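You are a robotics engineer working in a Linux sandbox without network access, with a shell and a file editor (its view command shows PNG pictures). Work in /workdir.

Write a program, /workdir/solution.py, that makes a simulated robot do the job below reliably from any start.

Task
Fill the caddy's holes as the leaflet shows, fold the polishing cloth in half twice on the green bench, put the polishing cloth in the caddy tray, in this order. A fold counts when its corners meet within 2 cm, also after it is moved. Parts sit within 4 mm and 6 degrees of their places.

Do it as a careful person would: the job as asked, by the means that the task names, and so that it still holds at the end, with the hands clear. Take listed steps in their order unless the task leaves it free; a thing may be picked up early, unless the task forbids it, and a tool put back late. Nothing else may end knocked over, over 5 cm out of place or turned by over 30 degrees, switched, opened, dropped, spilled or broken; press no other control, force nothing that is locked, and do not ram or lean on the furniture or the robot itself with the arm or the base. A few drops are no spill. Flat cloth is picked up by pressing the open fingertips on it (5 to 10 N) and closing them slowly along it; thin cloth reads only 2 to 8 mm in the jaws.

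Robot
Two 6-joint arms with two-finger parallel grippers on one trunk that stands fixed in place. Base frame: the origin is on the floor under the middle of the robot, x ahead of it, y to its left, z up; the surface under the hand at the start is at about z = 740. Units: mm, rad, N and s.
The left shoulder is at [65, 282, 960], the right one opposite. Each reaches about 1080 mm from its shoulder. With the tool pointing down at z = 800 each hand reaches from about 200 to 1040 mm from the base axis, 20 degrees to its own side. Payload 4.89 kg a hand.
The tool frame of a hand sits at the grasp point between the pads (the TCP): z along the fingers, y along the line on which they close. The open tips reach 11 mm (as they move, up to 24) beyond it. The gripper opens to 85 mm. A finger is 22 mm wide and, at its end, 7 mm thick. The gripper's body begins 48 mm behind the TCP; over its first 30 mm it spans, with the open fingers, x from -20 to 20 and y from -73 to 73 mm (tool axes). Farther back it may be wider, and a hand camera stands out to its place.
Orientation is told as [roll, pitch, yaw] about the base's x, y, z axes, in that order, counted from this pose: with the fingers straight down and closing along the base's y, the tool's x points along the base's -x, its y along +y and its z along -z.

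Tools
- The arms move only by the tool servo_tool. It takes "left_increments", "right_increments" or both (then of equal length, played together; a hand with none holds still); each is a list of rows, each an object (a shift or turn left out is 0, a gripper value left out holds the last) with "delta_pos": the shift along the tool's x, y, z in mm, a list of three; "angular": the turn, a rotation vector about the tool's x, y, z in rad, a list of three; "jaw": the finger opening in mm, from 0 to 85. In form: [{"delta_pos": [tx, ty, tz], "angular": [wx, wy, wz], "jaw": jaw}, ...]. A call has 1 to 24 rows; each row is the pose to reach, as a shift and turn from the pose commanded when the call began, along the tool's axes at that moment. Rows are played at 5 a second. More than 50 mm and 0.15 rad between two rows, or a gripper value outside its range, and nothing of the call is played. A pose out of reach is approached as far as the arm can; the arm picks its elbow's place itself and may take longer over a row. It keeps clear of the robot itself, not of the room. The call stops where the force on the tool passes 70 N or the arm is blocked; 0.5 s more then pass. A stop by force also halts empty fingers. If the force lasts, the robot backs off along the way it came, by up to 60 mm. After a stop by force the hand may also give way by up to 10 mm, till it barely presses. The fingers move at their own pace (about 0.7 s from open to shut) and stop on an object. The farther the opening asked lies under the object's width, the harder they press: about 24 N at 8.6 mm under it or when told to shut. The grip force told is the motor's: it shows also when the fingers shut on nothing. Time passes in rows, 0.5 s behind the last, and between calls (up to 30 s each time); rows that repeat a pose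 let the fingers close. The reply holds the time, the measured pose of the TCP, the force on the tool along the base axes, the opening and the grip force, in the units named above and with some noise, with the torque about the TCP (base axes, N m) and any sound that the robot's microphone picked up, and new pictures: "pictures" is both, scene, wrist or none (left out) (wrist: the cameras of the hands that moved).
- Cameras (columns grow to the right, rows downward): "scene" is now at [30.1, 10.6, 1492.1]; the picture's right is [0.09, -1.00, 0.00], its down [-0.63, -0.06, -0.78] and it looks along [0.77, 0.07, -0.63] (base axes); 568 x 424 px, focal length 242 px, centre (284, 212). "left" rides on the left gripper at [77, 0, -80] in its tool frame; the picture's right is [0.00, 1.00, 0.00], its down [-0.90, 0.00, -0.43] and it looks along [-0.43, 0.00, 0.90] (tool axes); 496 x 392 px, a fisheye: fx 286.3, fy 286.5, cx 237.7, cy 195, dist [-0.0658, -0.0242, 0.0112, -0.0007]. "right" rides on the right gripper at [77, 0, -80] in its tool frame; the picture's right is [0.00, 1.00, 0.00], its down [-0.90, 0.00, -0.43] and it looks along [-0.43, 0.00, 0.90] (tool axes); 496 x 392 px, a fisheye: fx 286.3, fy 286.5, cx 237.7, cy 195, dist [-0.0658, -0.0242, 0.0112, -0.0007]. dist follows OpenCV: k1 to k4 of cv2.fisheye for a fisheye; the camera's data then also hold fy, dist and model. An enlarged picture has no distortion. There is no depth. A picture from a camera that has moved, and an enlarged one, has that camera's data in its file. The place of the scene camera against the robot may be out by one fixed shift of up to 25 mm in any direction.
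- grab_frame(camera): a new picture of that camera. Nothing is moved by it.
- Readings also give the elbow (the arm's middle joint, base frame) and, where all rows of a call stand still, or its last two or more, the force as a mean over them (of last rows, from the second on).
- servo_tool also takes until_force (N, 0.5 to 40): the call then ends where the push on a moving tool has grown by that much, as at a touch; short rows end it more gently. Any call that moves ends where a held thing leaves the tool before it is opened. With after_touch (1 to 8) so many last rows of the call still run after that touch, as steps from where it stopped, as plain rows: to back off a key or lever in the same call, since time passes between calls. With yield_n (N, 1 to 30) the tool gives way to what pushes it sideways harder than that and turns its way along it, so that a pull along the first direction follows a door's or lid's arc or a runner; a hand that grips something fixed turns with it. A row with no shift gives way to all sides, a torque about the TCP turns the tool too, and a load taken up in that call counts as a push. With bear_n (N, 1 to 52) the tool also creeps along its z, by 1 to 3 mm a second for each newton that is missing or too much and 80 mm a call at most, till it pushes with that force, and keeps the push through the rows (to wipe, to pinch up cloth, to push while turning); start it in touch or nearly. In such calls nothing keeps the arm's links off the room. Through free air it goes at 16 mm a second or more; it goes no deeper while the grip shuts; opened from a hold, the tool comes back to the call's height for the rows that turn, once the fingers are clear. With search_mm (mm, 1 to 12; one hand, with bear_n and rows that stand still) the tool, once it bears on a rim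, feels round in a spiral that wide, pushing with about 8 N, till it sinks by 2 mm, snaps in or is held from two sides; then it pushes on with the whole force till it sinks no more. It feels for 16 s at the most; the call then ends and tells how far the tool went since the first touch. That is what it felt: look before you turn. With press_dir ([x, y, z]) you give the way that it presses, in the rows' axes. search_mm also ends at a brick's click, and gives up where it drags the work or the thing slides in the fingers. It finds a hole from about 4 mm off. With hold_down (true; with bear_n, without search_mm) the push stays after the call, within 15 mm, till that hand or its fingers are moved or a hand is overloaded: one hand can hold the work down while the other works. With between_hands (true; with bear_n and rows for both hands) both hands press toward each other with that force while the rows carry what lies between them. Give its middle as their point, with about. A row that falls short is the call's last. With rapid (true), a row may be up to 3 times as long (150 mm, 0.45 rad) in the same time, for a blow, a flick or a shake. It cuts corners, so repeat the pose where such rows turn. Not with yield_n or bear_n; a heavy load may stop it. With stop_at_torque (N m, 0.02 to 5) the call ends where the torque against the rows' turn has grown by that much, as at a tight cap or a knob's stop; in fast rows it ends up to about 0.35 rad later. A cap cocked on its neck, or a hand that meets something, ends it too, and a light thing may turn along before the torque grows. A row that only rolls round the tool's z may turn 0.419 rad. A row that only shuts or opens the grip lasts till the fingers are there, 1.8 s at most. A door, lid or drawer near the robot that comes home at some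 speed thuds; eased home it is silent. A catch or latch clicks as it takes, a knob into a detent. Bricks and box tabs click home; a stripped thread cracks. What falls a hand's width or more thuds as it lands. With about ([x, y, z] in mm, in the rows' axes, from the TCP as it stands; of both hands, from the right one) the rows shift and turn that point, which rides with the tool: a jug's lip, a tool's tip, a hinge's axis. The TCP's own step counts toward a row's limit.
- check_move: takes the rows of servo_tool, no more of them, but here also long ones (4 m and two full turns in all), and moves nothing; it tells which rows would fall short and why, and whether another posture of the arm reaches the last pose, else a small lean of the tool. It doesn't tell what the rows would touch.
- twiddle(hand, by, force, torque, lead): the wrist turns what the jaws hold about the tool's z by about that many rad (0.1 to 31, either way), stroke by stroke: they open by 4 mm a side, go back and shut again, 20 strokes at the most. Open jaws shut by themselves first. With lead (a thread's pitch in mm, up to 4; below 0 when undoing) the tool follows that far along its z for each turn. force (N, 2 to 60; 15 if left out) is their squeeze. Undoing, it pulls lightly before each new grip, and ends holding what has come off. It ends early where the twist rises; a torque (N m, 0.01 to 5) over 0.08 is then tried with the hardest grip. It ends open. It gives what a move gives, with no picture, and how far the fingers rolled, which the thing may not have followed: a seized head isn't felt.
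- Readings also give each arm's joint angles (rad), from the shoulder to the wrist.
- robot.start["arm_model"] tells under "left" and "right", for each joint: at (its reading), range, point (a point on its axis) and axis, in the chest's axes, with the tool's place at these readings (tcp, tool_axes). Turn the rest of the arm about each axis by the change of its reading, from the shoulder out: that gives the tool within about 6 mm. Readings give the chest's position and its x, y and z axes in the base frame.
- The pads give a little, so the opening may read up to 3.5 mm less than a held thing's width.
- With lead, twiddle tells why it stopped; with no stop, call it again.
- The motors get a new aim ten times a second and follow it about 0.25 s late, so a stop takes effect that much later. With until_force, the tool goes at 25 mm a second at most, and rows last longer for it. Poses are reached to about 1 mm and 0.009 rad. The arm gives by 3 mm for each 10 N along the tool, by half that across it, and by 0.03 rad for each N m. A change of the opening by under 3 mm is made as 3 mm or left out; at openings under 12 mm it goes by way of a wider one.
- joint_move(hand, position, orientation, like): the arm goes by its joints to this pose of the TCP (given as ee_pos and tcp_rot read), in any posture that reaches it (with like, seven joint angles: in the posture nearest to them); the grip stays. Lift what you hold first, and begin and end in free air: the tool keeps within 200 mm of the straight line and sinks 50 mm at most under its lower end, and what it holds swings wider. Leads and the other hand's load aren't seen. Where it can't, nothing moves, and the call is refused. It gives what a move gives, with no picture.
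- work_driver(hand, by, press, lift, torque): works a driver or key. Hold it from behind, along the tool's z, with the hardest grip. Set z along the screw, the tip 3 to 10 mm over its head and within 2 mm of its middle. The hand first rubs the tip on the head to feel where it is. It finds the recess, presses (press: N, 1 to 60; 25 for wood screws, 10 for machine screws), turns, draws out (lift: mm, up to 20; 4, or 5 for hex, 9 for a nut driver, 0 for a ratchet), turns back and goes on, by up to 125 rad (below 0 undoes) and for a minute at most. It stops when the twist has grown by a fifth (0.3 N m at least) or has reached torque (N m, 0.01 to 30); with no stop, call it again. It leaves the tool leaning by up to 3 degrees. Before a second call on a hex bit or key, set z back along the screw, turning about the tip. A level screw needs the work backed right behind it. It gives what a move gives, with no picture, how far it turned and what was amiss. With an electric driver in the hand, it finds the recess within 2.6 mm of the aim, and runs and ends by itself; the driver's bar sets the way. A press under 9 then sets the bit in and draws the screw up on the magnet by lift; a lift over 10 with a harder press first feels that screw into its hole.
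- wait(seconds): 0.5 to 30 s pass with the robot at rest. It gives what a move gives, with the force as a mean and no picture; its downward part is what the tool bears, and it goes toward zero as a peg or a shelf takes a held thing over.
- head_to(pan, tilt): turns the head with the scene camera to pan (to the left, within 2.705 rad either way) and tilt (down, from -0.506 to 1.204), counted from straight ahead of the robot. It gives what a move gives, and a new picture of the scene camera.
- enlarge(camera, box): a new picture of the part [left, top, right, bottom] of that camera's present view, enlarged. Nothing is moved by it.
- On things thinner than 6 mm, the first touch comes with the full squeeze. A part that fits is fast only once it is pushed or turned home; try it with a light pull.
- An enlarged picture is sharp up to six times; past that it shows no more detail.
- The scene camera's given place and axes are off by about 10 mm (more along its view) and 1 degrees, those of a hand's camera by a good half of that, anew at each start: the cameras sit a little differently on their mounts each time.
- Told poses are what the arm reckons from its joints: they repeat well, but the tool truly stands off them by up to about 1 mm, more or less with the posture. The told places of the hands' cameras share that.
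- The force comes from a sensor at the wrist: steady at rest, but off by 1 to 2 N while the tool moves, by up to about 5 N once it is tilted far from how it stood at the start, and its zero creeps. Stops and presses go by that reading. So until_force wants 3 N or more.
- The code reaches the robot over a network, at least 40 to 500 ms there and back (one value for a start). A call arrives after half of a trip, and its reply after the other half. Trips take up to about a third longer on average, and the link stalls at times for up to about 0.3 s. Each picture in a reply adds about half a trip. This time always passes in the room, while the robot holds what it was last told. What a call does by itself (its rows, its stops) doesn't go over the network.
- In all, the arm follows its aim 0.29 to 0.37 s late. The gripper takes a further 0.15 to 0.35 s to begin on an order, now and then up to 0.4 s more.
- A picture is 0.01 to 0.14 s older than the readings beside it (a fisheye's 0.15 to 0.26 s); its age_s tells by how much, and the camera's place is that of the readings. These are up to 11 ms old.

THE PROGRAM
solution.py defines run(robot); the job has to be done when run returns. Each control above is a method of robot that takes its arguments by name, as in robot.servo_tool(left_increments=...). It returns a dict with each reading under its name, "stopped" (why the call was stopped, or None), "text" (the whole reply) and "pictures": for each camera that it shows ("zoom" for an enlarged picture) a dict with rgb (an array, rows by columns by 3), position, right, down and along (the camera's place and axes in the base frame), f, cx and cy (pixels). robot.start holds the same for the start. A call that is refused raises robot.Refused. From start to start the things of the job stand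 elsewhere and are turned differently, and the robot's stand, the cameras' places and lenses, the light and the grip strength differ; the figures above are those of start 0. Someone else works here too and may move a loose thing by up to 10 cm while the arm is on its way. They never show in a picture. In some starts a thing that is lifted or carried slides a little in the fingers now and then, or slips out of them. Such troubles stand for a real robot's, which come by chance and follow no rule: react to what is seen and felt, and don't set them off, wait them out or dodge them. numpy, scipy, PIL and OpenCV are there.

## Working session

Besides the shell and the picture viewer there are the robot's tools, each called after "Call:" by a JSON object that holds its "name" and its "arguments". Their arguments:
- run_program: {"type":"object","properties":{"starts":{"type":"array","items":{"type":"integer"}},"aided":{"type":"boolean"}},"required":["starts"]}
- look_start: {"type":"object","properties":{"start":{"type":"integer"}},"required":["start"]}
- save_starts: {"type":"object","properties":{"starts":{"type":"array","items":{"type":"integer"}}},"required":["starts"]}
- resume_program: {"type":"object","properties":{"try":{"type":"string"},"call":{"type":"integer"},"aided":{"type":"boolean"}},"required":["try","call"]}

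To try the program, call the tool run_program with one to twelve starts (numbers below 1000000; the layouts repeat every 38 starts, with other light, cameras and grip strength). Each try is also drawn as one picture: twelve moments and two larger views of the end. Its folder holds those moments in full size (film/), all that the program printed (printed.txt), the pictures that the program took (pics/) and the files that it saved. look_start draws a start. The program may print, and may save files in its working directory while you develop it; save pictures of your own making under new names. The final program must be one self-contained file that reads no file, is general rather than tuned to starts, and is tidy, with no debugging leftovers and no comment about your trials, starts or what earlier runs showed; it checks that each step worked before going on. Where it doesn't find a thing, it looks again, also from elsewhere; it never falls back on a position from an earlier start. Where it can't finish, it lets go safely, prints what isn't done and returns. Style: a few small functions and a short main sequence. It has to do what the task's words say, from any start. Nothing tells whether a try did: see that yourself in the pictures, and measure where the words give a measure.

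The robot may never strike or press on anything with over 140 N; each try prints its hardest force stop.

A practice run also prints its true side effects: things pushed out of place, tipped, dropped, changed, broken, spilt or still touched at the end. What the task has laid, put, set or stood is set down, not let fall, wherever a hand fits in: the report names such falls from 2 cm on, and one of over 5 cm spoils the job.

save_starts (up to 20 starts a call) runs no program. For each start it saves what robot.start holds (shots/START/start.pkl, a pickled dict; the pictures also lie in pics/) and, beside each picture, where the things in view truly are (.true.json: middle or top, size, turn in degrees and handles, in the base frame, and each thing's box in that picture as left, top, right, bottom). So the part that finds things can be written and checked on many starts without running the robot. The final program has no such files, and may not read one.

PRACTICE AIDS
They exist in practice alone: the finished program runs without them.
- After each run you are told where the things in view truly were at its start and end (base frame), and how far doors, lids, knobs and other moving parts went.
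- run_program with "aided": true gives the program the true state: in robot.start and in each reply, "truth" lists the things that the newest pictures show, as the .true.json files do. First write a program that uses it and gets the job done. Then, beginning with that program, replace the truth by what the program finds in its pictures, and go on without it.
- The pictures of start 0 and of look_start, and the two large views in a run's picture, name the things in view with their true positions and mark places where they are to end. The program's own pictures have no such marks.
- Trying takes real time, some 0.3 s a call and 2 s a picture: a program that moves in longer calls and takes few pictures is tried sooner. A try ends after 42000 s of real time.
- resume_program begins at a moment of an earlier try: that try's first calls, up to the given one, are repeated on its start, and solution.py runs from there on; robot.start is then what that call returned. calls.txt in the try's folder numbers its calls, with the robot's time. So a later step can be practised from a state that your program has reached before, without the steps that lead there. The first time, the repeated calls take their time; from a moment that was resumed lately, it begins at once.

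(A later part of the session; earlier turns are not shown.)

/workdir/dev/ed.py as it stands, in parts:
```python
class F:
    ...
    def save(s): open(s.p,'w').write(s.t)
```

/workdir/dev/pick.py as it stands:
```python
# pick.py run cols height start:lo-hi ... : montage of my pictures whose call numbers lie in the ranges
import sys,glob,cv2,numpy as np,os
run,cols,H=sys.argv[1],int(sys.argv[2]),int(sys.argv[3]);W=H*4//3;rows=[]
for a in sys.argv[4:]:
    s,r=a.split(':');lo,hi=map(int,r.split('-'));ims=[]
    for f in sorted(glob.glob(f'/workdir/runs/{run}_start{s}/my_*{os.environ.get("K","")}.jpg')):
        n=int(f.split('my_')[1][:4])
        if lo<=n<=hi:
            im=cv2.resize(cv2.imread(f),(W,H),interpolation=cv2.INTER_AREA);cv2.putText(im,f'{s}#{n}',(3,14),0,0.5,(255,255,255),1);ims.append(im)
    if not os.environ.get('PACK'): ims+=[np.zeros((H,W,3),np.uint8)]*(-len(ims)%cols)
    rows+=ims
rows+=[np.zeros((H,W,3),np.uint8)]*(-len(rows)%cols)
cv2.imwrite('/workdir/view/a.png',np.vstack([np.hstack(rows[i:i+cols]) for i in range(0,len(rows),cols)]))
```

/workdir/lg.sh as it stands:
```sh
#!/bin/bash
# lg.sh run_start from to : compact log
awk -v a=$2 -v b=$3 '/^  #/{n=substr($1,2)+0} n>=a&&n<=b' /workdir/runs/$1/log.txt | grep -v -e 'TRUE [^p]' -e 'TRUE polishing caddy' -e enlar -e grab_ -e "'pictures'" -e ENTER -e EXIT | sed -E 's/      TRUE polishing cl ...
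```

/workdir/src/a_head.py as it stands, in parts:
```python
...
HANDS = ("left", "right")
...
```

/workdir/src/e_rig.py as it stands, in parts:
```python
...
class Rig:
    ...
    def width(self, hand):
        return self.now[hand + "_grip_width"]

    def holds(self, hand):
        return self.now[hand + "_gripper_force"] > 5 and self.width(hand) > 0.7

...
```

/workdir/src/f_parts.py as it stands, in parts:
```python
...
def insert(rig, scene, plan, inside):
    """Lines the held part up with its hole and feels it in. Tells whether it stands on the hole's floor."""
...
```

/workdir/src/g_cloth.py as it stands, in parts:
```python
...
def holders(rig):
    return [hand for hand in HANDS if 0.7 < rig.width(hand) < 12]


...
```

```bash
cd /workdir && ./lg.sh 079_start3 200 222 | cut -c1-400; echo; ./lg.sh 079_start23 396 406 | cut -c1-400; grep -n "reach" runs/079_start3/calls.txt | head; grep -h "reach" runs/079_start3/log.txt runs/079_start23/log.txt runs/079_start31/log.txt | cut -c1-900
```

```text
  #200 L8 [710 93 760] a-30 F[-0.7 -0.5 4.9] w60 {'bear_n': 5}
   T 855,169,743 | 855,170,741 | 563,162,745 | 565,158,747
  #201 L4 [710 93 868] a-30 w60 
   T 855,169,743 | 855,170,741 | 563,161,745 | 565,158,747
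  #202 L7 [721 88 1172] [  0   6 -16] w60 
SHEET 0.5 (863,26) d5 (562,159) d4 (563,21) d18 (852,170) d32
OBLONG 0.51 1.02 0.5 0.96 152 302
  #204 L8 [614 89 873] a0 w60 
CLOSE [555 160] (563,160) d0 off[1. 3.]
CLOSE [562  12] (566,20) d4 off[138. 141.]
FREE [ 7.5 73  2. ] [  3.8 -66   2. ]
NEAT 140 0.0 3.66
  #206 L5 [619 90 784] a0 w60 
  #207 L9 [619 91 760] a1 F[0.1 0.0 3.6] w60 {'until_force': 4}
   T 855,169,743 | 855,170,741 | 563,161,746 | 566,158,747
  #208 L8 [619 90 760] a1 F[-0.1 0.2 5.1] w60 {'bear_n': 5}
  #209 L9 [578 93 760] a0 F[2.0 0.3 5.0] w60 {'bear_n': 5} left hand out of reach,approached as far as the arm can: row 7 (row 7: the arm would meet the robot's body; sho
   T 818,169,743 | 818,170,741 | 523,165,746 | 526,162,747
  #210 L4 [577 94 866] a0 w60 
CLOSE [511.  165] (525,164) d0 off[2. 2.]
CLOSE [511.   24] (525,24) d6 off[138. 141.]
JUT 526 527 528
  #212 L24 [523 220 751] [ 51  -5 -95] w70 R24 [524 -34 747] [-52  -3  95] w70 
  #213 L11 [531 156 750] [ 52  -4 -96] w70 R11 [532 33 749] [-52  -4  95] w69 
  #216 L10 [531 156 780] [ 52  -5 -96] w70 R10 [531 33 781] [-52  -4  96] w69 
  #217 L10 [503 156 758] [ 52  -4 -95] w1.4 R10 [503 33 757] [-52  -4  95] w0.0 
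   T 815,172,742 | 815,172,741 | 523,165,743 | 522,162,744
  #218 L3 [504 157 758] [ 52  -4 -95] w1.4 R3 [504 33 757] [-52  -4  95] w0.0 
PRINT Trying again: the fingers have missed the cloth
  #221 L2 [504 157 758] [ 52  -4 -95] w29 R2 [504 33 757] [-52  -4  95] w29 
   T 815,172,742 | 815,172,741 | 522,166,745 | 522,161,746
  #222 L9 [465 163 888] [ 52  -4 -95] w29 R9 [465 27 888] [-52  -4  95] w29 
   T 815,172,742 | 815,172,741 | 522,166,745 | 522,161,746

  #396 L4 [710 92 868] a-29 w60 
   T 847,175,752 | 849,175,741 | 564,162,745 | 561,153,746
  #397 L7 [722 90 1172] [  0   6 -16] w60 
SHEET 0.49 (850,176) d0 (564,17) d12 (563,160) d16 (862,34) d21
OBLONG 0.51 1.02 0.49 0.95 152 301
  #399 L8 [613 90 874] a0 w60 
CLOSE [554 161] (565,162) d0 off[ 1. 10.]
CLOSE [562  13] (566,16) d0 off[137. 146.]
FREE [10 74  2. ] [  4.3 -71   2. ]
NEAT 146 0.41 0.0
  #401 L5 [620 89 784] a0 w60 
  #402 L9 [620 89 763] a1 F[-0.1 0.0 0.6] w60 {'until_force': 4} left hand out of reach,approached as far as the arm can: row 9 (row 9: the arm would meet the other arm; 
   T 847,175,752 | 849,175,741 | 564,162,745 | 561,153,747
  #403 L8 [620 89 763] a1 F[-0.4 0.3 0.7] w60 {'bear_n': 5} left hand out of reach,approached as far as the arm can: row 1 (row 1: the arm would meet the robot's body; sh
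  #404 L9 [619 89 762] a1 F[0.0 -0.3 0.2] w60 {'bear_n': 5} left hand out of reach,approached as far as the arm can: row 1 (row 1: the arm would meet the robot's body; sh
   T 847,175,752 | 849,175,741 | 564,162,745 | 560,153,746
  #405 L4 [618 90 872] a1 w60 
   T 847,175,752 | 849,175,741 | 564,162,745 | 561,153,746
CLOSE [512.  168]
PRINT Trying again: a corner of the cloth is not where it should be
  #209 servo t=489.6/1002 L9 [578.3 93.8 760.3] [0 0 0] F[2.0 0.3 5.0] w60.9 g1 {'bear_n': 5} left hand out of reach, approached as far as the arm can: row 7 (row 7: the arm would meet the robot's body; short by 4.0 mm and 0.0 rad)
  #283 servo t=774.0/1644 L9 [592.6 92.4 759.9] [0 0 0] F[0.5 0.2 4.4] w60.8 g1 {'bear_n': 5} left hand out of reach, approached as far as the arm can: row 5 (row 5: the arm would meet the robot's body; short by 4.0 mm and 0.0 rad)
  #402 servo t=1089.6/2271 L9 [620.4 89.4 763.0] [1 0 1] F[-0.1 0.0 0.6] w60.3 g0 {'until_force': 4} left hand out of reach, approached as far as the arm can: row 9 (row 9: the arm would meet the other arm; short by 4.0 mm and 0.0 rad)
  #403 servo t=1090.8/2275 L8 [620.4 89.4 763.1] [0 0 1] F[-0.4 0.3 0.7] w60.3 g0 {'bear_n': 5} left hand out of reach, approached as far as the arm can: row 1 (row 1: the arm would meet the robot's body; short by 0.0 mm and 0.0 rad)
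  #404 servo t=1092.0/2278 L9 [619.2 89.9 762.2] [0 0 1] F[0.0 -0.3 0.2] w60.3 g0 {'bear_n': 5} left hand out of reach, approached as far as the arm can: row 1 (row 1: the arm would meet the robot's body; short by 5.0 mm and 0.0 rad)
  #639 servo t=1602.7/4099 L9 [719.5 116.1 769.9] [0 0 1] F[-0.8 -1.0 0.4] w59.5 g0 {'until_force': 4} left hand out of reach, approached as far as the arm can: row 7 (row 7: the arm would meet the other arm; short by 5.0 mm and 0.0 rad)
  #640 servo t=1603.6/4100 L8 [719.5 116.1 770.0] [0 0 1] F[-0.7 -1.4 0.2] w59.5 g0 {'bear_n': 5} left hand out of reach, approached as far as the arm can: row 1 (row 1: the arm would meet the robot's body; short by 0.0 mm and 0.0 rad)
  #641 servo t=1604.6/4100 L9 [719.5 116.1 770.0] [0 0 1] F[-0.8 -1.0 0.6] w59.5 g0 {'bear_n': 5} left hand out of reach, approached as far as the arm can: row 1 (row 1: the arm would meet the robot's body; short by 7.0 mm and 0.0 rad)
```

```bash
cd /workdir && ls runs/079_start23 runs/079_start23/film | head -40; sed -n 400,404p runs/079_start23/calls.txt | cut -c1-600; cat src/z_dev.py
```

```text
runs/079_start23:
calls.txt
film
film.png
log.txt
mounts.pkl
my_0152s.jpg
my_0154_01c.jpg
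my_0164s.jpg
my_0166_02c.jpg
my_0173z.jpg
my_0178s.jpg
my_0180_03c.jpg
my_0187z.jpg
my_0193s.jpg
my_0195_04c.jpg
my_0201z.jpg
my_0207s.jpg
my_0209_05c.jpg
my_0217z.jpg
my_0223s.jpg
my_0225_06c.jpg
my_0231z.jpg
my_0237s.jpg
my_0241_07c.jpg
my_0241_08c.jpg
my_0247_09c.jpg
my_0247_10c.jpg
my_0250t.jpg
my_0251t.jpg
my_0255t.jpg
my_0256t.jpg
my_0258z.jpg
my_0261_11c.jpg
my_0261_12c.jpg
my_0263_13c.jpg
my_0263_14c.jpg
my_0265t.jpg
my_0266t.jpg
my_0270s.jpg
400 1084.6 s servo_tool
401 1086.8 s servo_tool
402 1089.6 s servo_tool
403 1090.8 s servo_tool
404 1092.0 s servo_tool
import time as _time, pickle as _pickle, builtins as _b, traceback as _tb
np.set_printoptions(precision=1,suppress=True,linewidth=200)
_log=open('log.txt','w')
def LOG(*a):
    _b.print(*[round(float(x),2) if isinstance(x,(float,np.floating)) else x for x in a],file=_log,flush=True)
def print(*a):
    LOG('PRINT',*a)
TRUTH={}
class _Spy:
    def __init__(s,robot):
        s._r=robot;s.start=robot.start;s.Refused=robot.Refused;s.n=0;s.t0=_time.time();s.last={}
        s.see(robot.start)
    def see(s,r):
        for t in r.get('truth') or []:
            TRUTH[t['name']]=t
            if 'centre' not in t: continue
            if 'own_corners' in t:
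                d=(np.array(t['own_corners']).astype(int).tolist(),t['lies_open'],t['top_z'])
            else: d=(t['centre'],t.get('yaw'),t.get('tilt'))
            if s.last.get(t['name'])!=d: LOG('      TRUE',t['name'],*d)
            s.last[t['name']]=d
    def __getattr__(s,name):
        def f(**k):
            try: r=getattr(s._r,name)(**k)
            except s.Refused as e:
                LOG('REFUSED',name,e);raise
            s.n+=1
            hs=[h for h in HANDS if h+'_increments' in k]
            o={a:b for a,b in k.items() if 'increments' not in a and a!='press_dir'}
            extra=[l for l in r['text'].split('\n') if not l.startswith(('left_','right_','chest','head','time_s','left joints','right joints','truth')) and 'has an f' not in l]
            LOG(f"  #{s.n} {name[:5]} t={r.get('time_s')}/{_time.time()-s.t0:.0f}",*[f"{h[0].upper()}{len(k[h+'_increments'])} {r[h+'_ee_pos']} {np.degrees(r[h+'_tcp_rot']).round().astype(int)} F{r[h+'_wrist_force']} w{r[h+'_grip_width']} g{r[h+'_gripper_force']:.0f}".replace(', ',' ') for h in hs],o or '',*[e.replace('the force on the tool changed by as much as was asked','touch').replace("; the commanded pose now lies on the row's line, as far along as the tool got",'')[:230] for e in extra])
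            s.see(r)
            return r
        return f
_run=run
def run(robot):
    spy=_SC['spy']=_Spy(robot)
    try: _run(spy)
    except Exception: LOG('CRASH',_tb.format_exc());_b.print('CRASH',_tb.format_exc()[-70:])
    _b.print('real',round(_time.time()-spy.t0))
_fit_mounts=fit_mounts
def fit_mounts(shots):
    r=_fit_mounts(shots);LOG('mounts',r);_pickle.dump(r[0],open('mounts.pkl','wb'));return r
_SC={}
def ZOOM(rig,P,half=250):
    if 'c' not in _SC: _SC['c']=View(rig.call('grab_frame',camera='scene')['pictures']['scene'])
    c=_SC['c'];P=np.array(P,float);u,v=c.pixels(P);r=half*c.picture['f']/((P-c.eye)@c.axes[2])
    im=rig.call('enlarge',camera='scene',box=[int(max(0,u-r*1.33)),int(max(0,v-r)),int(min(568,u+r*1.33)),int(min(424,v+r))])['pictures']['zoom']['rgb']
    cv2.imwrite(f'my_{rig.robot.n:04d}z.jpg',im[...,::-1])
_sheet_in=sheet_in
def sheet_in(view,centre,*a):
    _SC['v']=view,centre;return _sheet_in(view,centre,*a)
def _mark(view,c,N,cell,corners):
    im=view.plan(c,N,cell)[::-1,::-1,::-1].copy()
    px=lambda p:(int(N-(p[1]-c[1])/cell),int(N-(p[0]-c[0])/cell))
    for k in corners:
        cv2.line(im,px(k.p),px(k.p-20*cell*k.inward),(255,255,255),2);cv2.putText(im,f'{k.doubt:.0f}',px(k.p+cell*(-24*k.inward+(-6,10,0))),0,0.7,(255,255,255),2)
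    t=TRUTH.get('polishing cloth')
    if t:
        for i,p in enumerate(t['own_corners']): cv2.circle(im,px(p),3,(0,0,255),-1);cv2.putText(im,str(i),px(np.array(p)+0.15*(c-p)),0,0.7,(0,0,200),2)
    return im
def SHEET(rig,sheet):
    view,centre=_SC['v'];c=xyz((sheet.outline.min(0)+sheet.outline.max(0))/2,centre[2]);N=260
    im=_mark(view,c,N,1.0,[k for k in sheet.corners if k.doubt<95])
    cv2.putText(im,f'{sheet.cover:.2f}',(5,N*2-72),0,0.8,(255,255,255),2)
    cv2.imwrite(f'my_{rig.robot.n:04d}s.jpg',im[65:-65])
    LOG('SHEET',sheet.cover,*[f'({k.p[0]:.0f},{k.p[1]:.0f}) d{k.doubt:.0f}' for k in sheet.corners if k.doubt<95])
def CLOSE(point,near):
    view=_SC['v'][0]
    _SC['k']=_SC.get('k',0)+1
    cv2.imwrite(f'my_{_SC["spy"].n:04d}_{_SC["k"]:02d}c.jpg',_mark(view,xyz(point,742),160,0.4,near)[40:-40])
    t=TRUTH.get('polishing cloth')
    LOG('CLOSE',point[:2],*[f'({k.p[0]:.0f},{k.p[1]:.0f}) d{k.doubt:.0f} off{np.sort(norm((np.array(t["own_corners"])-k.p)[:,:2],axis=1))[:2].round() if t else 0}' for k in near])
def TIPS(rig,h):
    im=rig.call('enlarge',camera=h,box=[128,150,348,315])['pictures']['zoom']['rgb']
    cv2.imwrite(f'my_{rig.robot.n:04d}t.jpg',im[...,::-1])
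def PEER(rig,site,frame,length):
    sheet,frame=see_folded(rig,site,'left',frame,length)
    cs={'left':frame} if length<1 else {'right':frame,'left':Pose(frame.at((0,frame.local(sheet.outline)[:,1].max(),0)),frame.R@turn(-np.pi/2))}
    hover(rig,{h:[leaned(h,behind(corner_of(c),-55,z)) for z in (120,35)] for h,c in cs.items()},jaw=85)
    for (h,c),v in zip(cs.items(),rig.views(list(cs))):
        u,w=v.pixels(c.at((20,20,0)))
        pic=rig.call('enlarge',camera=h,box=[int(max(0,u-100)),int(max(0,w-75)),int(min(496,u+100)),int(min(392,w+75))])['pictures']['zoom']
        cv2.imwrite(f'my_{rig.robot.n:04d}p.jpg',pic['rgb'][...,::-1])
        _pickle.dump((pic,v.picture,rig.mounts[h],tuple(c),length,h,TRUTH.get('polishing cloth')),open(f'peer_{rig.robot.n:04d}.pkl','wb'))
def _traced(name):
    f=globals()[name]
    def g(*a,**k):
        LOG('ENTER',name,*[getattr(x,'__name__',x) for x in a if isinstance(x,str) or callable(x)])
        r=f(*a,**k);LOG('EXIT',name);return r
    globals()[name]=g
for _n in 'pinch_up lay_by_two lay_by_one fold stow slide_out clamp smooth slide_edge_out'.split(): _traced(_n)

_fold=fold
def fold(rig,site,frame,width,*a):
    fr=_fold(rig,site,frame,width,*a);t=TRUTH.get('polishing cloth')
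    if t: LOG('FOLDED',width,fr.local(np.array(t['own_corners'],float)).round().astype(int).tolist())
    return fr
```

```bash
cd /workdir && ls runs/079_start23/film runs/079_start23/pics | tail -60 | tr '\n' ' '; echo; ./lg.sh 079_start23 384 398 | cut -c1-200 | grep -v "^   T"; ./lg.sh 079_start9 222 234 | cut -c1-200| grep -v "^   T"
```

```text
356_right.json 356_right.png 358_right.json 358_right.png 364_zoom.json 364_zoom.png 371_right.json 371_right.png 373_right.json 373_right.png 380_zoom.json 380_zoom.png 387_left.json 387_left.png 389_left.json 389_left.png 396_zoom.json 396_zoom.png 402_right.json 402_right.png 409_zoom.json 409_zoom.png 412_left.json 412_left.png 412_right.json 412_right.png 418_left.json 418_left.png 418_right.json 418_right.png 422_zoom.json 422_zoom.png 423_zoom.json 423_zoom.png 427_zoom.json 427_zoom.png 428_zoom.json 428_zoom.png 431_zoom.json 431_zoom.png 434_left.json 434_left.png 434_right.json 434_right.png 436_left.json 436_left.png 436_right.json 436_right.png 438_zoom.json 438_zoom.png 439_zoom.json 439_zoom.png 443_left.json 443_left.png 450_left.json 450_left.png 452_left.json 452_left.png 459_left.json 459_left.png 
CLOSE [704 253] (699,248) d0 off[ 2. 44.]
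CLOSE [540   6. ] (547,13) d5 off[ 3. 45.]
FREE [ -1.8 141.    2. ] [   1.2 -139.     2. ]
NEAT 280 0.0 5.13
  #385 L8 [691 246 772] [  49   -4 -128] w1.5 R8 [544 22 772] [-52  -4  63] w1.5 
  #388 L2 [691 246 772] [  49   -4 -128] w11 R2 [544 22 772] [-52  -4  63] w11 
  #389 L9 [663 271 905] [  49   -4 -128] w11 R9 [508 39 903] [-52  -4  63] w11 
FOLDED 297 -1,140,13 | 0,142,1 | -3,-141,6 | 6,-146,6
  #390 L22 [702 86 1172] [  0   6 -17] w11 
SHEET 0.49 (699,252) d3 (547,11) d15 (660,-74) d14 (821,179) d26
OBLONG 0.51 1.02 0.49 0.95 151 303
  #392 L13 [683 91 785] a29 w60 
  #393 L9 [684 90 760] a29 F[-0.4 0.1 3.9] w60 {'until_force': 4}
  #394 L8 [684 90 760] a29 F[-0.9 0.1 5.7] w60 {'bear_n': 5}
  #395 L8 [710 93 759] a-29 F[-1.5 0.2 5.7] w60 {'bear_n': 5}
  #396 L4 [710 92 868] a-29 w60 
  #397 L7 [722 90 1172] [  0   6 -16] w60 
SHEET 0.49 (850,176) d0 (564,17) d12 (563,160) d16 (862,34) d21
OBLONG 0.51 1.02 0.49 0.95 152 301
  #222 L8 [760 91 760] a-31 F[-1.9 -0.2 6.2] w61 {'bear_n': 5}
  #223 L4 [759 92 867] a-31 w60 
  #224 L7 [730 100 1172] a-15 w60 
SHEET 0.5 (900,172) d6 (616,16) d5 (910,25) d22 (613,160) d30
OBLONG 0.51 1.01 0.5 0.97 152 299
  #226 L8 [665 91 874] a0 w60 
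CLOSE [608 163] (614,160) d25 off[2. 2.]
CLOSE [613  15. ] (616,17) d0 off[143. 145.]
FREE [ 4.9 70  2. ] [  2.  -72   2. ]
NEAT 143 25 0.0
  #228 L5 [669 89 784] a1 w60 
  #229 L9 [669 88 760] a1 F[-0.9 0.1 3.5] w60 {'until_force': 4}
  #230 L8 [670 88 760] a1 F[-1.4 0.3 5.1] w60 {'bear_n': 5}
  #231 L9 [613 94 760] a-1 F[1.5 0.0 5.2] w60 {'bear_n': 5}
  #232 L4 [611 94 868] a-1 w60 
CLOSE [563.  166] (558,160) d46 off[ 8. 10.]
CLOSE [563.   23] (559,28) d25 off[140. 141.]
JUT 578 579 579
  #234 L24 [576 222 749] [ 52  -4 -95] w70 R24 [575 -32 749] [-52  -4  95] w70 
```

```bash
cd /workdir && python3 - <<'E'
import sys;sys.path.insert(0,'dev');from ed import F
F('g_cloth.py').rep("return [hand for hand in HANDS if 0.7 < rig.width(hand) < 12]","return [hand for hand in HANDS if rig.holds(hand)]").save()
E
grep -h "ENTER pinch_up" -A14 runs/079_start9/log.txt | grep "servo" | tail -8 | cut -c1-160; ./lg.sh 079_start24 128 160 | cut -c1-220
```

```text
  #162 servo t=431.3/969 L2 [804.4 167.1 767.4] [   0    0 -120] F[0.0 0.4 -0.7] w1.5 g31 
  #163 servo t=435.3/985 R15 [714.9 -38.7 849.3] [ 0  0 37] F[-0.8 -0.5 -0.4] w30.0 g0 
  #164 servo t=436.4/989 R1 [714.9 -39.1 849.4] [ 0  0 37] F[-0.9 -0.5 0.0] w30.0 g0 {'pictures': 'wrist'}
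  #165 servo t=438.8/995 R6 [700.4 -35.5 796.6] [ 0  0 77] F[-0.6 -0.4 0.0] w30.0 g0 
  #166 servo t=440.9/1002 R6 [700.1 -36.1 766.5] [ 0  0 77] F[-0.7 0.2 -0.1] w30.0 g0 {'until_force': 6}
  #167 servo t=444.6/1014 R14 [714.4 -38.2 765.5] [ 0 -1 77] F[-2.3 0.1 7.3] w2.1 g32 {'bear_n': 7}
  #168 servo t=445.9/1019 R2 [714.2 -39.1 766.3] [ 0  0 77] F[-0.9 -0.6 -0.7] w1.5 g32 
  #169 servo t=450.0/1035 L16 [602.4 182.1 1090.5] [  0  -7 -90] F[-0.1 0.2 -1.0] w1.5 g32 R16 [604.9 -41.4 1091.1] [ 0 -7 90] F[0.0 -0.2 -1.3] w1.5 g32 
  #128 R18 [610 20 765] a1 F[0.7 0.4 5.7] w1.6 {'bear_n': 7}
   T 601,-20,741 | 780,130,741 | 818,316,759 | 701,134,744
  #129 R2 [609 20 767] a1 w1.6 
  #130 L16 [551 243 1090] [  0  -7 -90] w2.0 R16 [553 -98 1090] [ 0 -7 90] w1.6 
   T 534,-88,1030 | 546,28,883 | 552,245,1075 | 531,79,873
   T 534,-87,1030 | 561,28,884 | 552,245,1076 | 555,80,870
   T 534,-87,1030 | 555,28,884 | 552,245,1075 | 541,79,871
  #133 L24 [793 250 774] [  0  -7 -90] w2.0 R24 [792 -88 774] [ 0 -7 90] w1.6 
   T 756,-90,742 | 611,37,741 | 793,251,760 | 598,86,745
  #134 R2 [792 -88 774] [ 0 -7 90] w30 
   T 753,-92,742 | 611,37,741 | 793,251,759 | 598,86,745
  #135 R9 [791 -94 923] [ 0 -7 90] w30 
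   T 753,-92,743 | 611,37,741 | 793,251,759 | 598,86,745
  #136 R9 [664 80 1170] [ 0 -3 30] w30 
   T 753,-92,743 | 611,37,741 | 793,252,760 | 599,86,745
   T 753,-92,743 | 611,37,741 | 793,252,759 | 599,86,745
SHEET 0.43 (800,240) d8 (775,-108) d29 (599,88) d37 (611,37) d59 (806,-89) d59 (800,210) d81
  #138 R8 [643 81 848] a-9 w30 
   T 753,-92,743 | 611,37,741 | 793,251,759 | 599,86,745
CLOSE [599  87] (599,87) d29 off[ 1. 51.]
  #140 R4 [603 85 797] a-6 w44 
   T 753,-92,743 | 611,37,741 | 793,252,759 | 599,86,745
  #141 R7 [603 86 766] a-6 F[-0.1 -0.3 0.2] w44 {'until_force': 6}
  #142 R18 [603 86 764] a-6 F[-1.7 -1.3 8.1] w1.3 {'bear_n': 7}
   T 751,-93,743 | 616,41,763 | 793,251,760 | 612,85,754
  #143 R2 [603 86 766] a-6 w1.3 
   T 751,-93,743 | 618,41,766 | 793,251,759 | 611,85,756
  #144 L20 [551 198 1090] [  0  -7 -90] w2.0 R20 [552 -50 1091] [ 0 -7 90] w0.7 
   T 601,-63,819 | 600,121,849 | 552,199,1076 | 552,-42,1082
  #145 L4 [551 204 1091] [  0  -7 -90] F[0.6 -0.1 -1.1] w2.0 R4 [552 -56 1091] [ 0 -7 90] F[0.4 0.7 -0.2] w0.7 {'until_force': 3}
   T 603,-69,820 | 622,138,857 | 552,205,1076 | 553,-48,1082
SPAN 254 False
   T 605,-67,821 | 613,158,857 | 552,205,1077 | 553,-48,1082
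  #147 L24 [811 195 813] [  0  -7 -90] w2.0 R24 [811 -68 813] [ 0 -7 89] w0.7 
   T 576,-69,741 | 636,130,742 | 812,196,798 | 811,-60,804
  #148 L2 [851 195 773] [  0  -7 -90] w2.0 R2 [850 -68 773] [ 0 -7 89] w0.7 
   T 608,-82,741 | 657,121,741 | 852,196,758 | 850,-60,764
  #149 L2 [851 195 772] [  0  -7 -90] w30 
   T 608,-82,741 | 657,121,741 | 864,188,764 | 850,-60,763
  #150 L9 [851 201 921] [  0  -7 -90] w30 
   T 608,-82,741 | 657,121,741 | 894,181,752 | 850,-60,763
  #151 L15 [724 70 1173] [  0   3 -17] w30 R15 [541 -520 1120] a0 w0.7 
   T 583,-543,848 | 517,-665,746 | 507,-456,839 | 548,-521,1110
   T 579,-523,844 | 508,-577,734 | 579,-429,843 | 548,-521,1110
SHEET 0.04 (828,-261) d28 (780,-261) d37 (770,-221) d54 (810,-204) d72
  #153 L6 [692 -159 1152] [  0 -14 -33] w29 R6 [540 -520 1119] a0 w0.7 
   T 590,-546,843 | 537,-523,743 | 573,-442,838 | 547,-520,1110
   T 597,-550,844 | 537,-523,743 | 564,-444,837 | 546,-520,1110
SHEET 0.07 (609,-562) d8 (489,-555) d3 (510,-499) d64 (562,-492) d77
  #155 L8 [450 -384 1136] [  0 -20 -56] w30 R8 [540 -520 1119] a0 w0.7 
   T 596,-544,844 | 537,-523,743 | 567,-443,838 | 547,-520,1110
SHEET 0.78 (614,-480) d6 (879,-856) d0 (506,-494) d16 (494,-556) d32 (507,-524) d50 (713,-856) d81 (879,-819) d80
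PRINT Trying again: the cloth is out of reach
  #157 L2 [450 -384 1136] [  0 -20 -56] w30 R2 [540 -519 1119] a0 w30 
   T 581,-488,268 | 614,-532,510 | 367,-454,532 | 388,-568,306
  #158 L9 [438 -366 1283] [  0 -34 -56] w30 R9 [539 -520 1270] a0 w30 
   T 611,-497,4 | 544,-462,40 | 295,-542,2 | 426,-557,1
  #159 L15 [719 220 1198] a0 w85 R15 [720 -219 1199] a0 w85 
```

```bash
cd /workdir && PACK=1 K='[szc]' python3 dev/pick.py 079 4 280 24:128-156
```

```text
(no output)
```

View /workdir/view/a.png

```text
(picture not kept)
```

```bash
cd /workdir && cat runs/07[0-9]_start*/log.txt runs/06*_start*/log.txt | grep -o "w-\?[0-9.]* g[0-9]*" | awk '{w=substr($1,2)+0; g=substr($2,2)+0; if (w<1.6) c[sprintf("%.1f %s",w,(g>5?"shut":"loose"))]++} END{for(k in c) print k,c[k]}' | sort -n | tr '\n' ';'; echo; ./lg.sh 079_start4 448 461 | cut -c1-220
```

```text
0.0 loose 33;0.0 shut 205;0.3 loose 1;0.3 shut 4;0.4 loose 1;0.4 shut 1;0.6 loose 1;0.6 shut 17;0.7 shut 8;0.8 shut 23;1.0 shut 9;1.1 shut 30;1.2 loose 5;1.2 shut 94;1.3 loose 4;1.3 shut 94;1.4 shut 103;1.5 loose 10;1.5 shut 242;
  #448 L2 [853 162 773] [  0  -7 -90] w30 R2 [853 -41 774] [ 0 -7 90] w29 
   T 846,-58,747 | 626,-63,745 | 623,109,742 | 826,153,752
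  #449 L9 [853 167 923] [  0  -7 -90] w30 R9 [853 -46 923] [ 0 -7 90] w30 
   T 840,-57,748 | 626,-63,745 | 623,109,742 | 843,149,760
  #450 L14 [723 95 1172] [  0   6 -16] w30 R14 [540 -520 1119] a0 w30 
SHEET 0.67 (852,-59) d11 (871,162) d21 (627,-66) d21 (612,165) d29
  #452 L12 [655 -29 848] a51 w30 R12 [540 -519 1120] a0 w30 
CLOSE [626 -65] (627,-63) d11 off[  1. 172.]
  #454 L4 [630 -59 797] a51 w44 
  #455 L7 [629 -59 766] a51 F[-0.5 0.0 1.1] w44 {'until_force': 6}
  #456 L18 [629 -59 764] a51 F[-0.5 0.7 6.7] w1.6 {'bear_n': 7}
   T 834,-58,753 | 629,-60,741 | 622,108,742 | 845,149,760
  #457 L2 [629 -59 766] a51 w1.6 
   T 834,-58,753 | 629,-60,744 | 622,108,742 | 845,149,760
  #458 R1 [540 -519 1120] a0 w30 
  #459 L24 [538 -37 1075] a-30 w0.0  stopped in row 16 (left hand): the held thing left the tool; the commanded pose is now the measured one
   T 527,-119,746 | 500,-57,685 | 578,-64,741 | 737,-30,750
PRINT Trying again: stopped in row 16 (left hand): the held thing left the tool; the commanded pose is now the measured one
  #460 L2 [538 -37 1075] a-30 w30 R2 [540 -519 1120] a0 w30 
   T 527,-119,746 | 510,-56,683 | 578,-64,741 | 737,-30,750
  #461 L9 [537 -37 1225] a-30 w30 R9 [539 -520 1269] a0 w30 
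PRINT Not done: the cloth does not lie folded in the tray
```

```bash
cd /workdir && ./lg.sh 079_start3 316 371 | cut -c1-200 | grep -v "^CLOSE"; PACK=1 K='[sztc]' python3 dev/pick.py 079 6 230 3:316-371
```

```text
  #316 L9 [560 95 760] a-1 F[2.6 0.0 6.3] w60 {'bear_n': 5}
   T 804,169,746 | 801,169,741 | 505,164,742 | 507,161,743
  #317 L4 [561 96 859] [ 1 -2  0] w59 
   T 803,169,746 | 801,169,741 | 504,164,740 | 507,161,742
JUT 526 527 528
  #319 L24 [519 218 758] [ 49  -5 -96] w70 R24 [528 -44 741] [-52  -1  95] w70 
  #320 L12 [533 154 750] [ 52  -4 -95] w70 R12 [533 34 749] [-52  -4  95] w70 
  #323 L10 [530 155 780] [ 52  -4 -96] w70 R10 [531 34 781] [-52  -4  95] w70 
   T 803,169,746 | 801,169,741 | 509,165,759 | 510,162,759
  #324 L10 [504 156 760] [ 52  -4 -95] w2.0 R10 [503 34 758] [-52  -5  96] w2.4 
   T 799,170,745 | 797,169,741 | 509,166,757 | 507,161,759
  #325 L3 [504 156 760] [ 52  -4 -95] w2.0 R3 [503 34 758] [-52  -5  96] w2.4 
  #328 L15 [554 128 1087] [ -1  -7 -90] w2.0 R15 [552 13 1089] [ 0 -7 90] w2.0 
   T 550,142,787 | 540,133,788 | 555,139,1083 | 556,134,1084
   T 558,144,787 | 543,133,788 | 555,139,1083 | 556,134,1084
  #330 L24 [688 80 979] [   0   -7 -120] w2.0 R24 [628 -24 979] [ 0 -7 60] w2.0 
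   T 634,138,741 | 629,133,753 | 694,89,974 | 691,83,975
  #331 L10 [764 35 919] [   0   -7 -120] w2.0 R10 [704 -68 919] [ 0 -7 60] w2.0 
   T 675,109,741 | 671,103,753 | 770,45,914 | 767,39,915
   T 675,109,741 | 671,103,753 | 770,45,914 | 768,39,915
FREE [ 6.7 76  2. ] [  2.9 -68   2. ]
NEAT 145 12 20
  #333 L10 [699 77 816] [  34   -6 -126] w2.0 R10 [636 -24 816] [-34  -6  62] w2.0 
   T 675,109,741 | 671,104,753 | 708,85,812 | 704,80,814
   T 675,109,741 | 671,103,753 | 708,85,812 | 704,80,814
FREE [-0.7 72  2. ] [  1.8 -72   2. ]
NEAT 145 0.0 5.62
  #335 L7 [670 98 774] [  52   -4 -126] w2.0 R7 [606 -8.8 772] [-52  -4  65] w2.0 
   T 675,109,741 | 671,103,754 | 680,106,770 | 675,101,772
   T 675,109,741 | 671,103,754 | 680,106,770 | 675,101,773
  #338 L2 [670 98 774] [  52   -4 -126] w11 R2 [606 -8.8 772] [-52  -4  65] w11 
   T 675,109,741 | 671,105,749 | 678,107,768 | 672,102,768
  #339 L9 [639 123 904] [  52   -4 -126] w11 R9 [569 5.5 903] [-52  -4  65] w11 
   T 675,109,741 | 671,106,741 | 650,120,743 | 657,115,743
FOLDED 148 0,74,1 | -2,70,1 | -27,71,3 | -19,70,3
  #340 L23 [719 219 1199] a0 w85 R23 [719 -220 1200] a0 w84 
  #342 L8 [677 16 1171] a-23 w85 R8 [539 -520 1121] a0 w84 
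SHEET 0.27 (786,42) d8 (647,118) d16 (580,-8) d21 (709,-87) d24
OBLONG 0.52 0.55 0.27 0.96 153 163
  #344 L13 [682 16 784] a-33 w60 R13 [539 -520 1120] a0 w59 
  #345 L9 [682 16 761] a-33 F[0.3 0.3 2.2] w60 {'until_force': 4} stopped in row 9 (left hand): touch
  #346 L8 [682 16 761] a-33 F[0.0 0.3 4.7] w60 {'bear_n': 5}
   T 675,109,741 | 671,106,741 | 649,120,743 | 657,115,743
  #347 L12 [605 -1.1 761] a33 F[2.0 0.0 4.3] w60 {'bear_n': 5}
   T 518,30,740 | 519,24,740 | 497,10,740 | 506,15,740
  #348 L4 [604 -0.9 869] a33 w60 
   T 518,30,740 | 519,24,740 | 497,10,739 | 505,15,740
  #349 L9 [631 -24 1170] [  0   9 -27] w60 R9 [539 -520 1120] a0 w59 
SHEET 0.27 (624,105) d14 (500,8) d17 (584,-104) d21 (709,-17) d22
OBLONG 0.52 0.54 0.27 0.97 153 160
  #351 L15 [540 520 1119] a0 w60 R15 [538 7.6 846] a-10 w59 
  #353 R24 [525 -57 813] [-52  -5  95] w70 
  #354 R2 [525 -57 749] [-52  -5  95] w70 
  #355 R11 [534 7.8 748] [-52  -4  95] w70 
  #357 R10 [533 7.5 781] [-52  -4  96] w70 
   T 518,30,740 | 519,24,747 | 502,10,764 | 507,15,760
  #358 R10 [505 7.0 761] [-52  -4  96] w2.4 
   T 513,31,740 | 521,25,747 | 499,10,765 | 504,16,762
  #359 R3 [505 7.1 761] [-52  -4  96] w2.4 
TRAY ((2.3),45,0,0.4,(17))
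  #361 R24 [665 -291 1104] [-35  -8  23] w2.0 
   T 690,-227,829 | 672,-225,836 | 667,-286,1110 | 672,-288,1105
  #362 R4 [684 -384 1106] [-30  -9  -1] w2.0 
   T 734,-331,832 | 709,-324,838 | 688,-381,1112 | 691,-385,1107
   T 732,-316,836 | 710,-312,841 | 688,-381,1112 | 691,-385,1107
  #364 R22 [720 -223 783] [-30 -10  -2] w2.0 
   T 747,-326,746 | 746,-320,747 | 723,-220,789 | 726,-224,784
  #365 R2 [720 -224 783] [-30 -10  -2] w18 
   T 747,-326,746 | 745,-320,747 | 725,-217,786 | 732,-220,779
  #366 R9 [713 -198 925] [-30 -10  -2] w18 
   T 747,-326,746 | 745,-320,747 | 729,-199,751 | 738,-215,747
  #368 L8 [720 220 1200] a0 w85 R8 [720 -219 1199] a0 w85 
  #370 L8 [539 520 1120] a0 w85 R8 [747 -295 1170] [ 0  9 -1] w85 
SHEET 0.38 (740,-455) d23 (722,-516) d1 (628,-238) d11 (728,-201) d7 (666,-454) d60 (757,-480) d50 (799,-370) d55 (804,-451) d94 (788,-479) d94
OBLONG 0.52 0.99 0.38 0.72 155 295
PRINT Trying again: the cloth does not lie neatly folded
```

View /workdir/view/a.png

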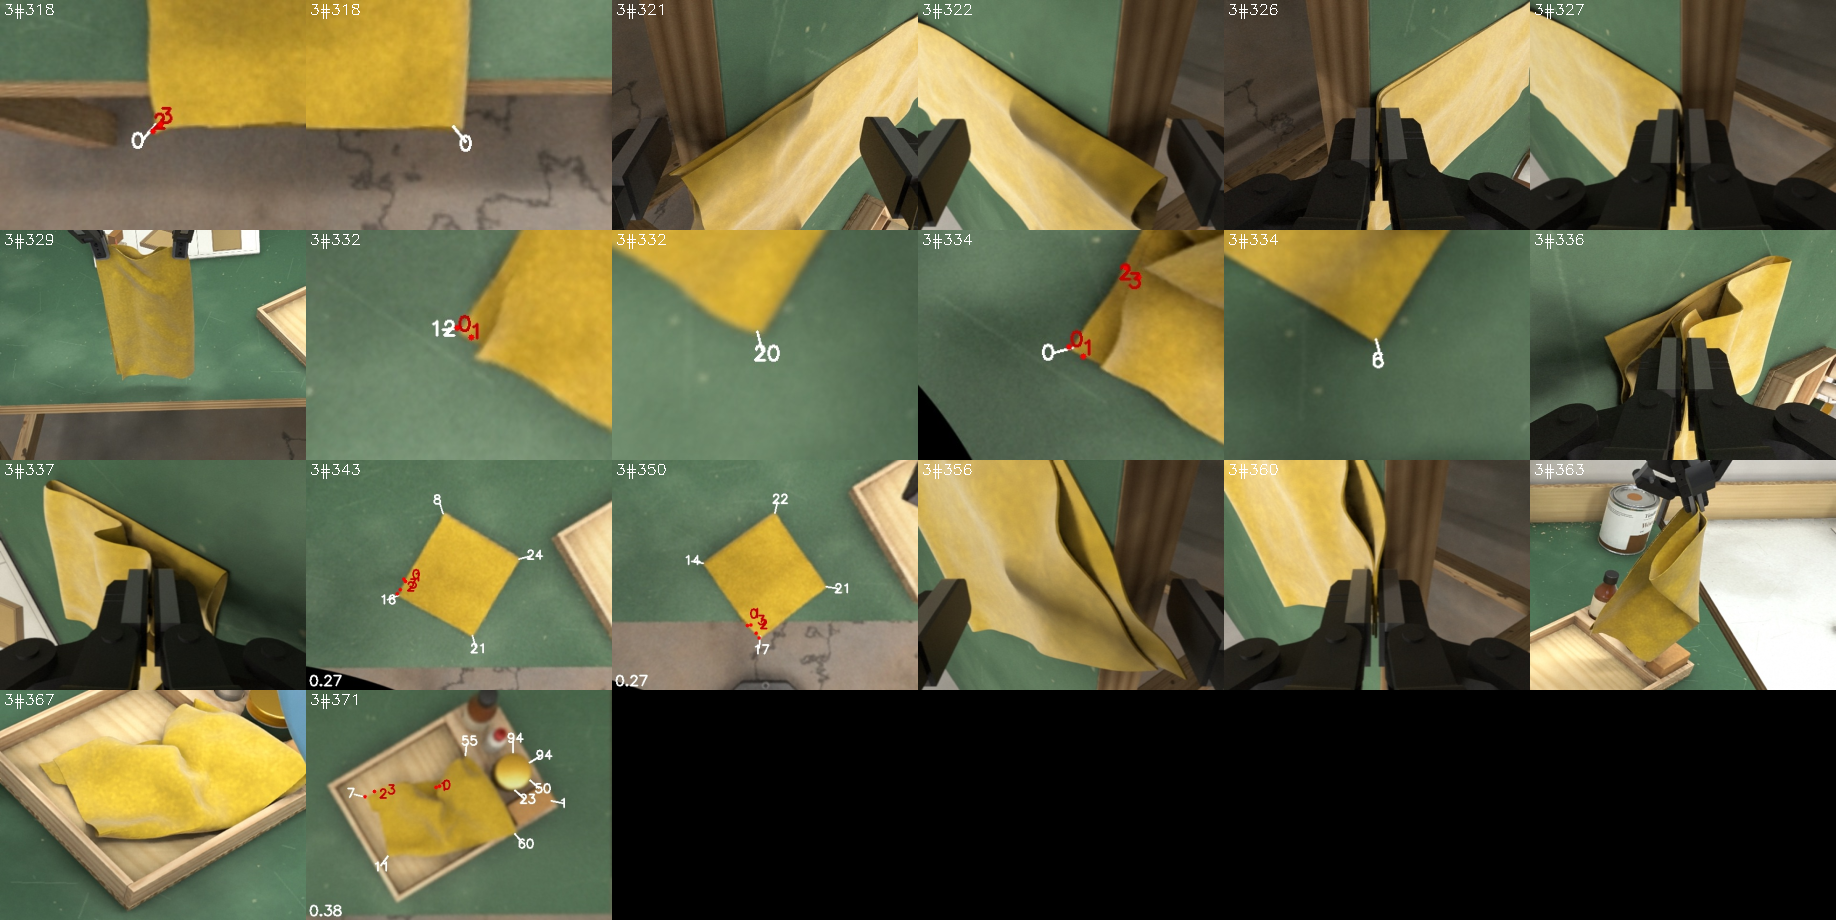

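```bash
cd /workdir && ./lg.sh 079_start1 276 283 | cut -c1-200 | grep -v "^CLOSE"; echo;  ./lg.sh 079_start22 336 349 | cut -c1-200; PACK=1 K='[ztc]' python3 dev/pick.py 079 6 230 1:238-242 1:272-282 22:338-349 11:297-300 26:251-255
```

```text
  #276 L10 [721 226 817] [  34   -6 -122] w6.7 R10 [592 -10 816] [-35  -6  65] w1.6 
   T 594,-20,808 | 731,220,807 | 694,255,741 | 554,-1,741
FREE [ -0.3 145   2. ] [  -0.9 -144    2. ]
NEAT 290 0.0 11
  #278 L8 [683 248 772] [  49   -4 -124] w6.7 R8 [551 9.7 772] [-52  -4  67] w1.6 
   T 555,0,766 | 695,241,766 | 693,256,741 | 554,-2,741
   T 555,-1,766 | 695,241,766 | 693,256,741 | 554,-2,741
  #281 L2 [683 248 772] [  49   -4 -124] w12 R2 [551 9.6 772] [-51  -4  67] w11 
   T 555,0,762 | 696,240,767 | 693,256,741 | 554,-2,741
  #282 L9 [653 272 905] [  49   -4 -124] w12 R9 [514 23 903] [-51  -4  67] w11 
   T 535,81,741 | 666,264,900 | 626,314,741 | 564,29,741
FOLDED 297 -57,-82,1 | -30,141,160 | -89,166,1 | -7,-114,1
  #283 L21 [706 86 1172] [  0   6 -17] w12 
   T 652,62,892 | 704,92,1157 | 701,30,879 | 745,98,753

  #336 L9 [657 164 759] a-1 F[1.0 0.1 0.5] w60 R9 [650 -21 760] a-1 F[-0.3 -0.8 1.3] w60 {'until_force': 4}
   T 845,-73,742 | 824,190,742 | 609,214,755 | 593,-73,741
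  #337 L8 [657 164 759] a-2 F[1.8 -0.2 4.0] w60 R8 [650 -21 759] a-1 F[-1.0 -0.8 4.8] w60 {'bear_n': 5}
   T 845,-73,742 | 824,190,742 | 609,215,755 | 594,-73,741
  #338 L13 [571 188 759] a1 F[2.1 -0.8 4.6] w60 R13 [572 1.6 759] a1 F[0.1 -1.0 4.5] w60 {'bear_n': 5}
   T 766,-47,742 | 738,222,742 | 520,237,754 | 520,-52,736
  #339 L4 [571 188 867] a1 w60 R4 [572 0.9 867] a1 w60 
   T 766,-47,742 | 738,222,742 | 520,237,754 | 520,-52,734
CLOSE [522. 240.] (518,233) d65 off[  5. 220.]
CLOSE [522. -50.] (521,-48) d0 off[  4. 245.]
JUT 529 527 528
  #341 L24 [525 295 748] [ 49  -5 -95] w70 R24 [524 -106 749] [-52  -5  96] w70 
  #342 L11 [534 231 750] [ 49  -5 -95] w70 R11 [532 -40 750] [-52  -5  95] w70 
  #345 L9 [533 231 779] [ 49  -5 -95] w70 R9 [531 -40 780] [-52  -4  95] w70 
   T 766,-47,742 | 738,222,742 | 527,236,760 | 521,-52,747
  #346 L10 [504 231 759] [ 49  -4 -95] w1.6 R10 [503 -42 757] [-52  -4  96] w0.0 
   T 766,-47,742 | 737,222,742 | 517,239,749 | 520,-53,737
  #347 L3 [504 231 759] [ 49  -4 -95] w1.6 R3 [504 -42 758] [-52  -4  96] w0.0 
PRINT Trying again: the fingers have missed the cloth
```

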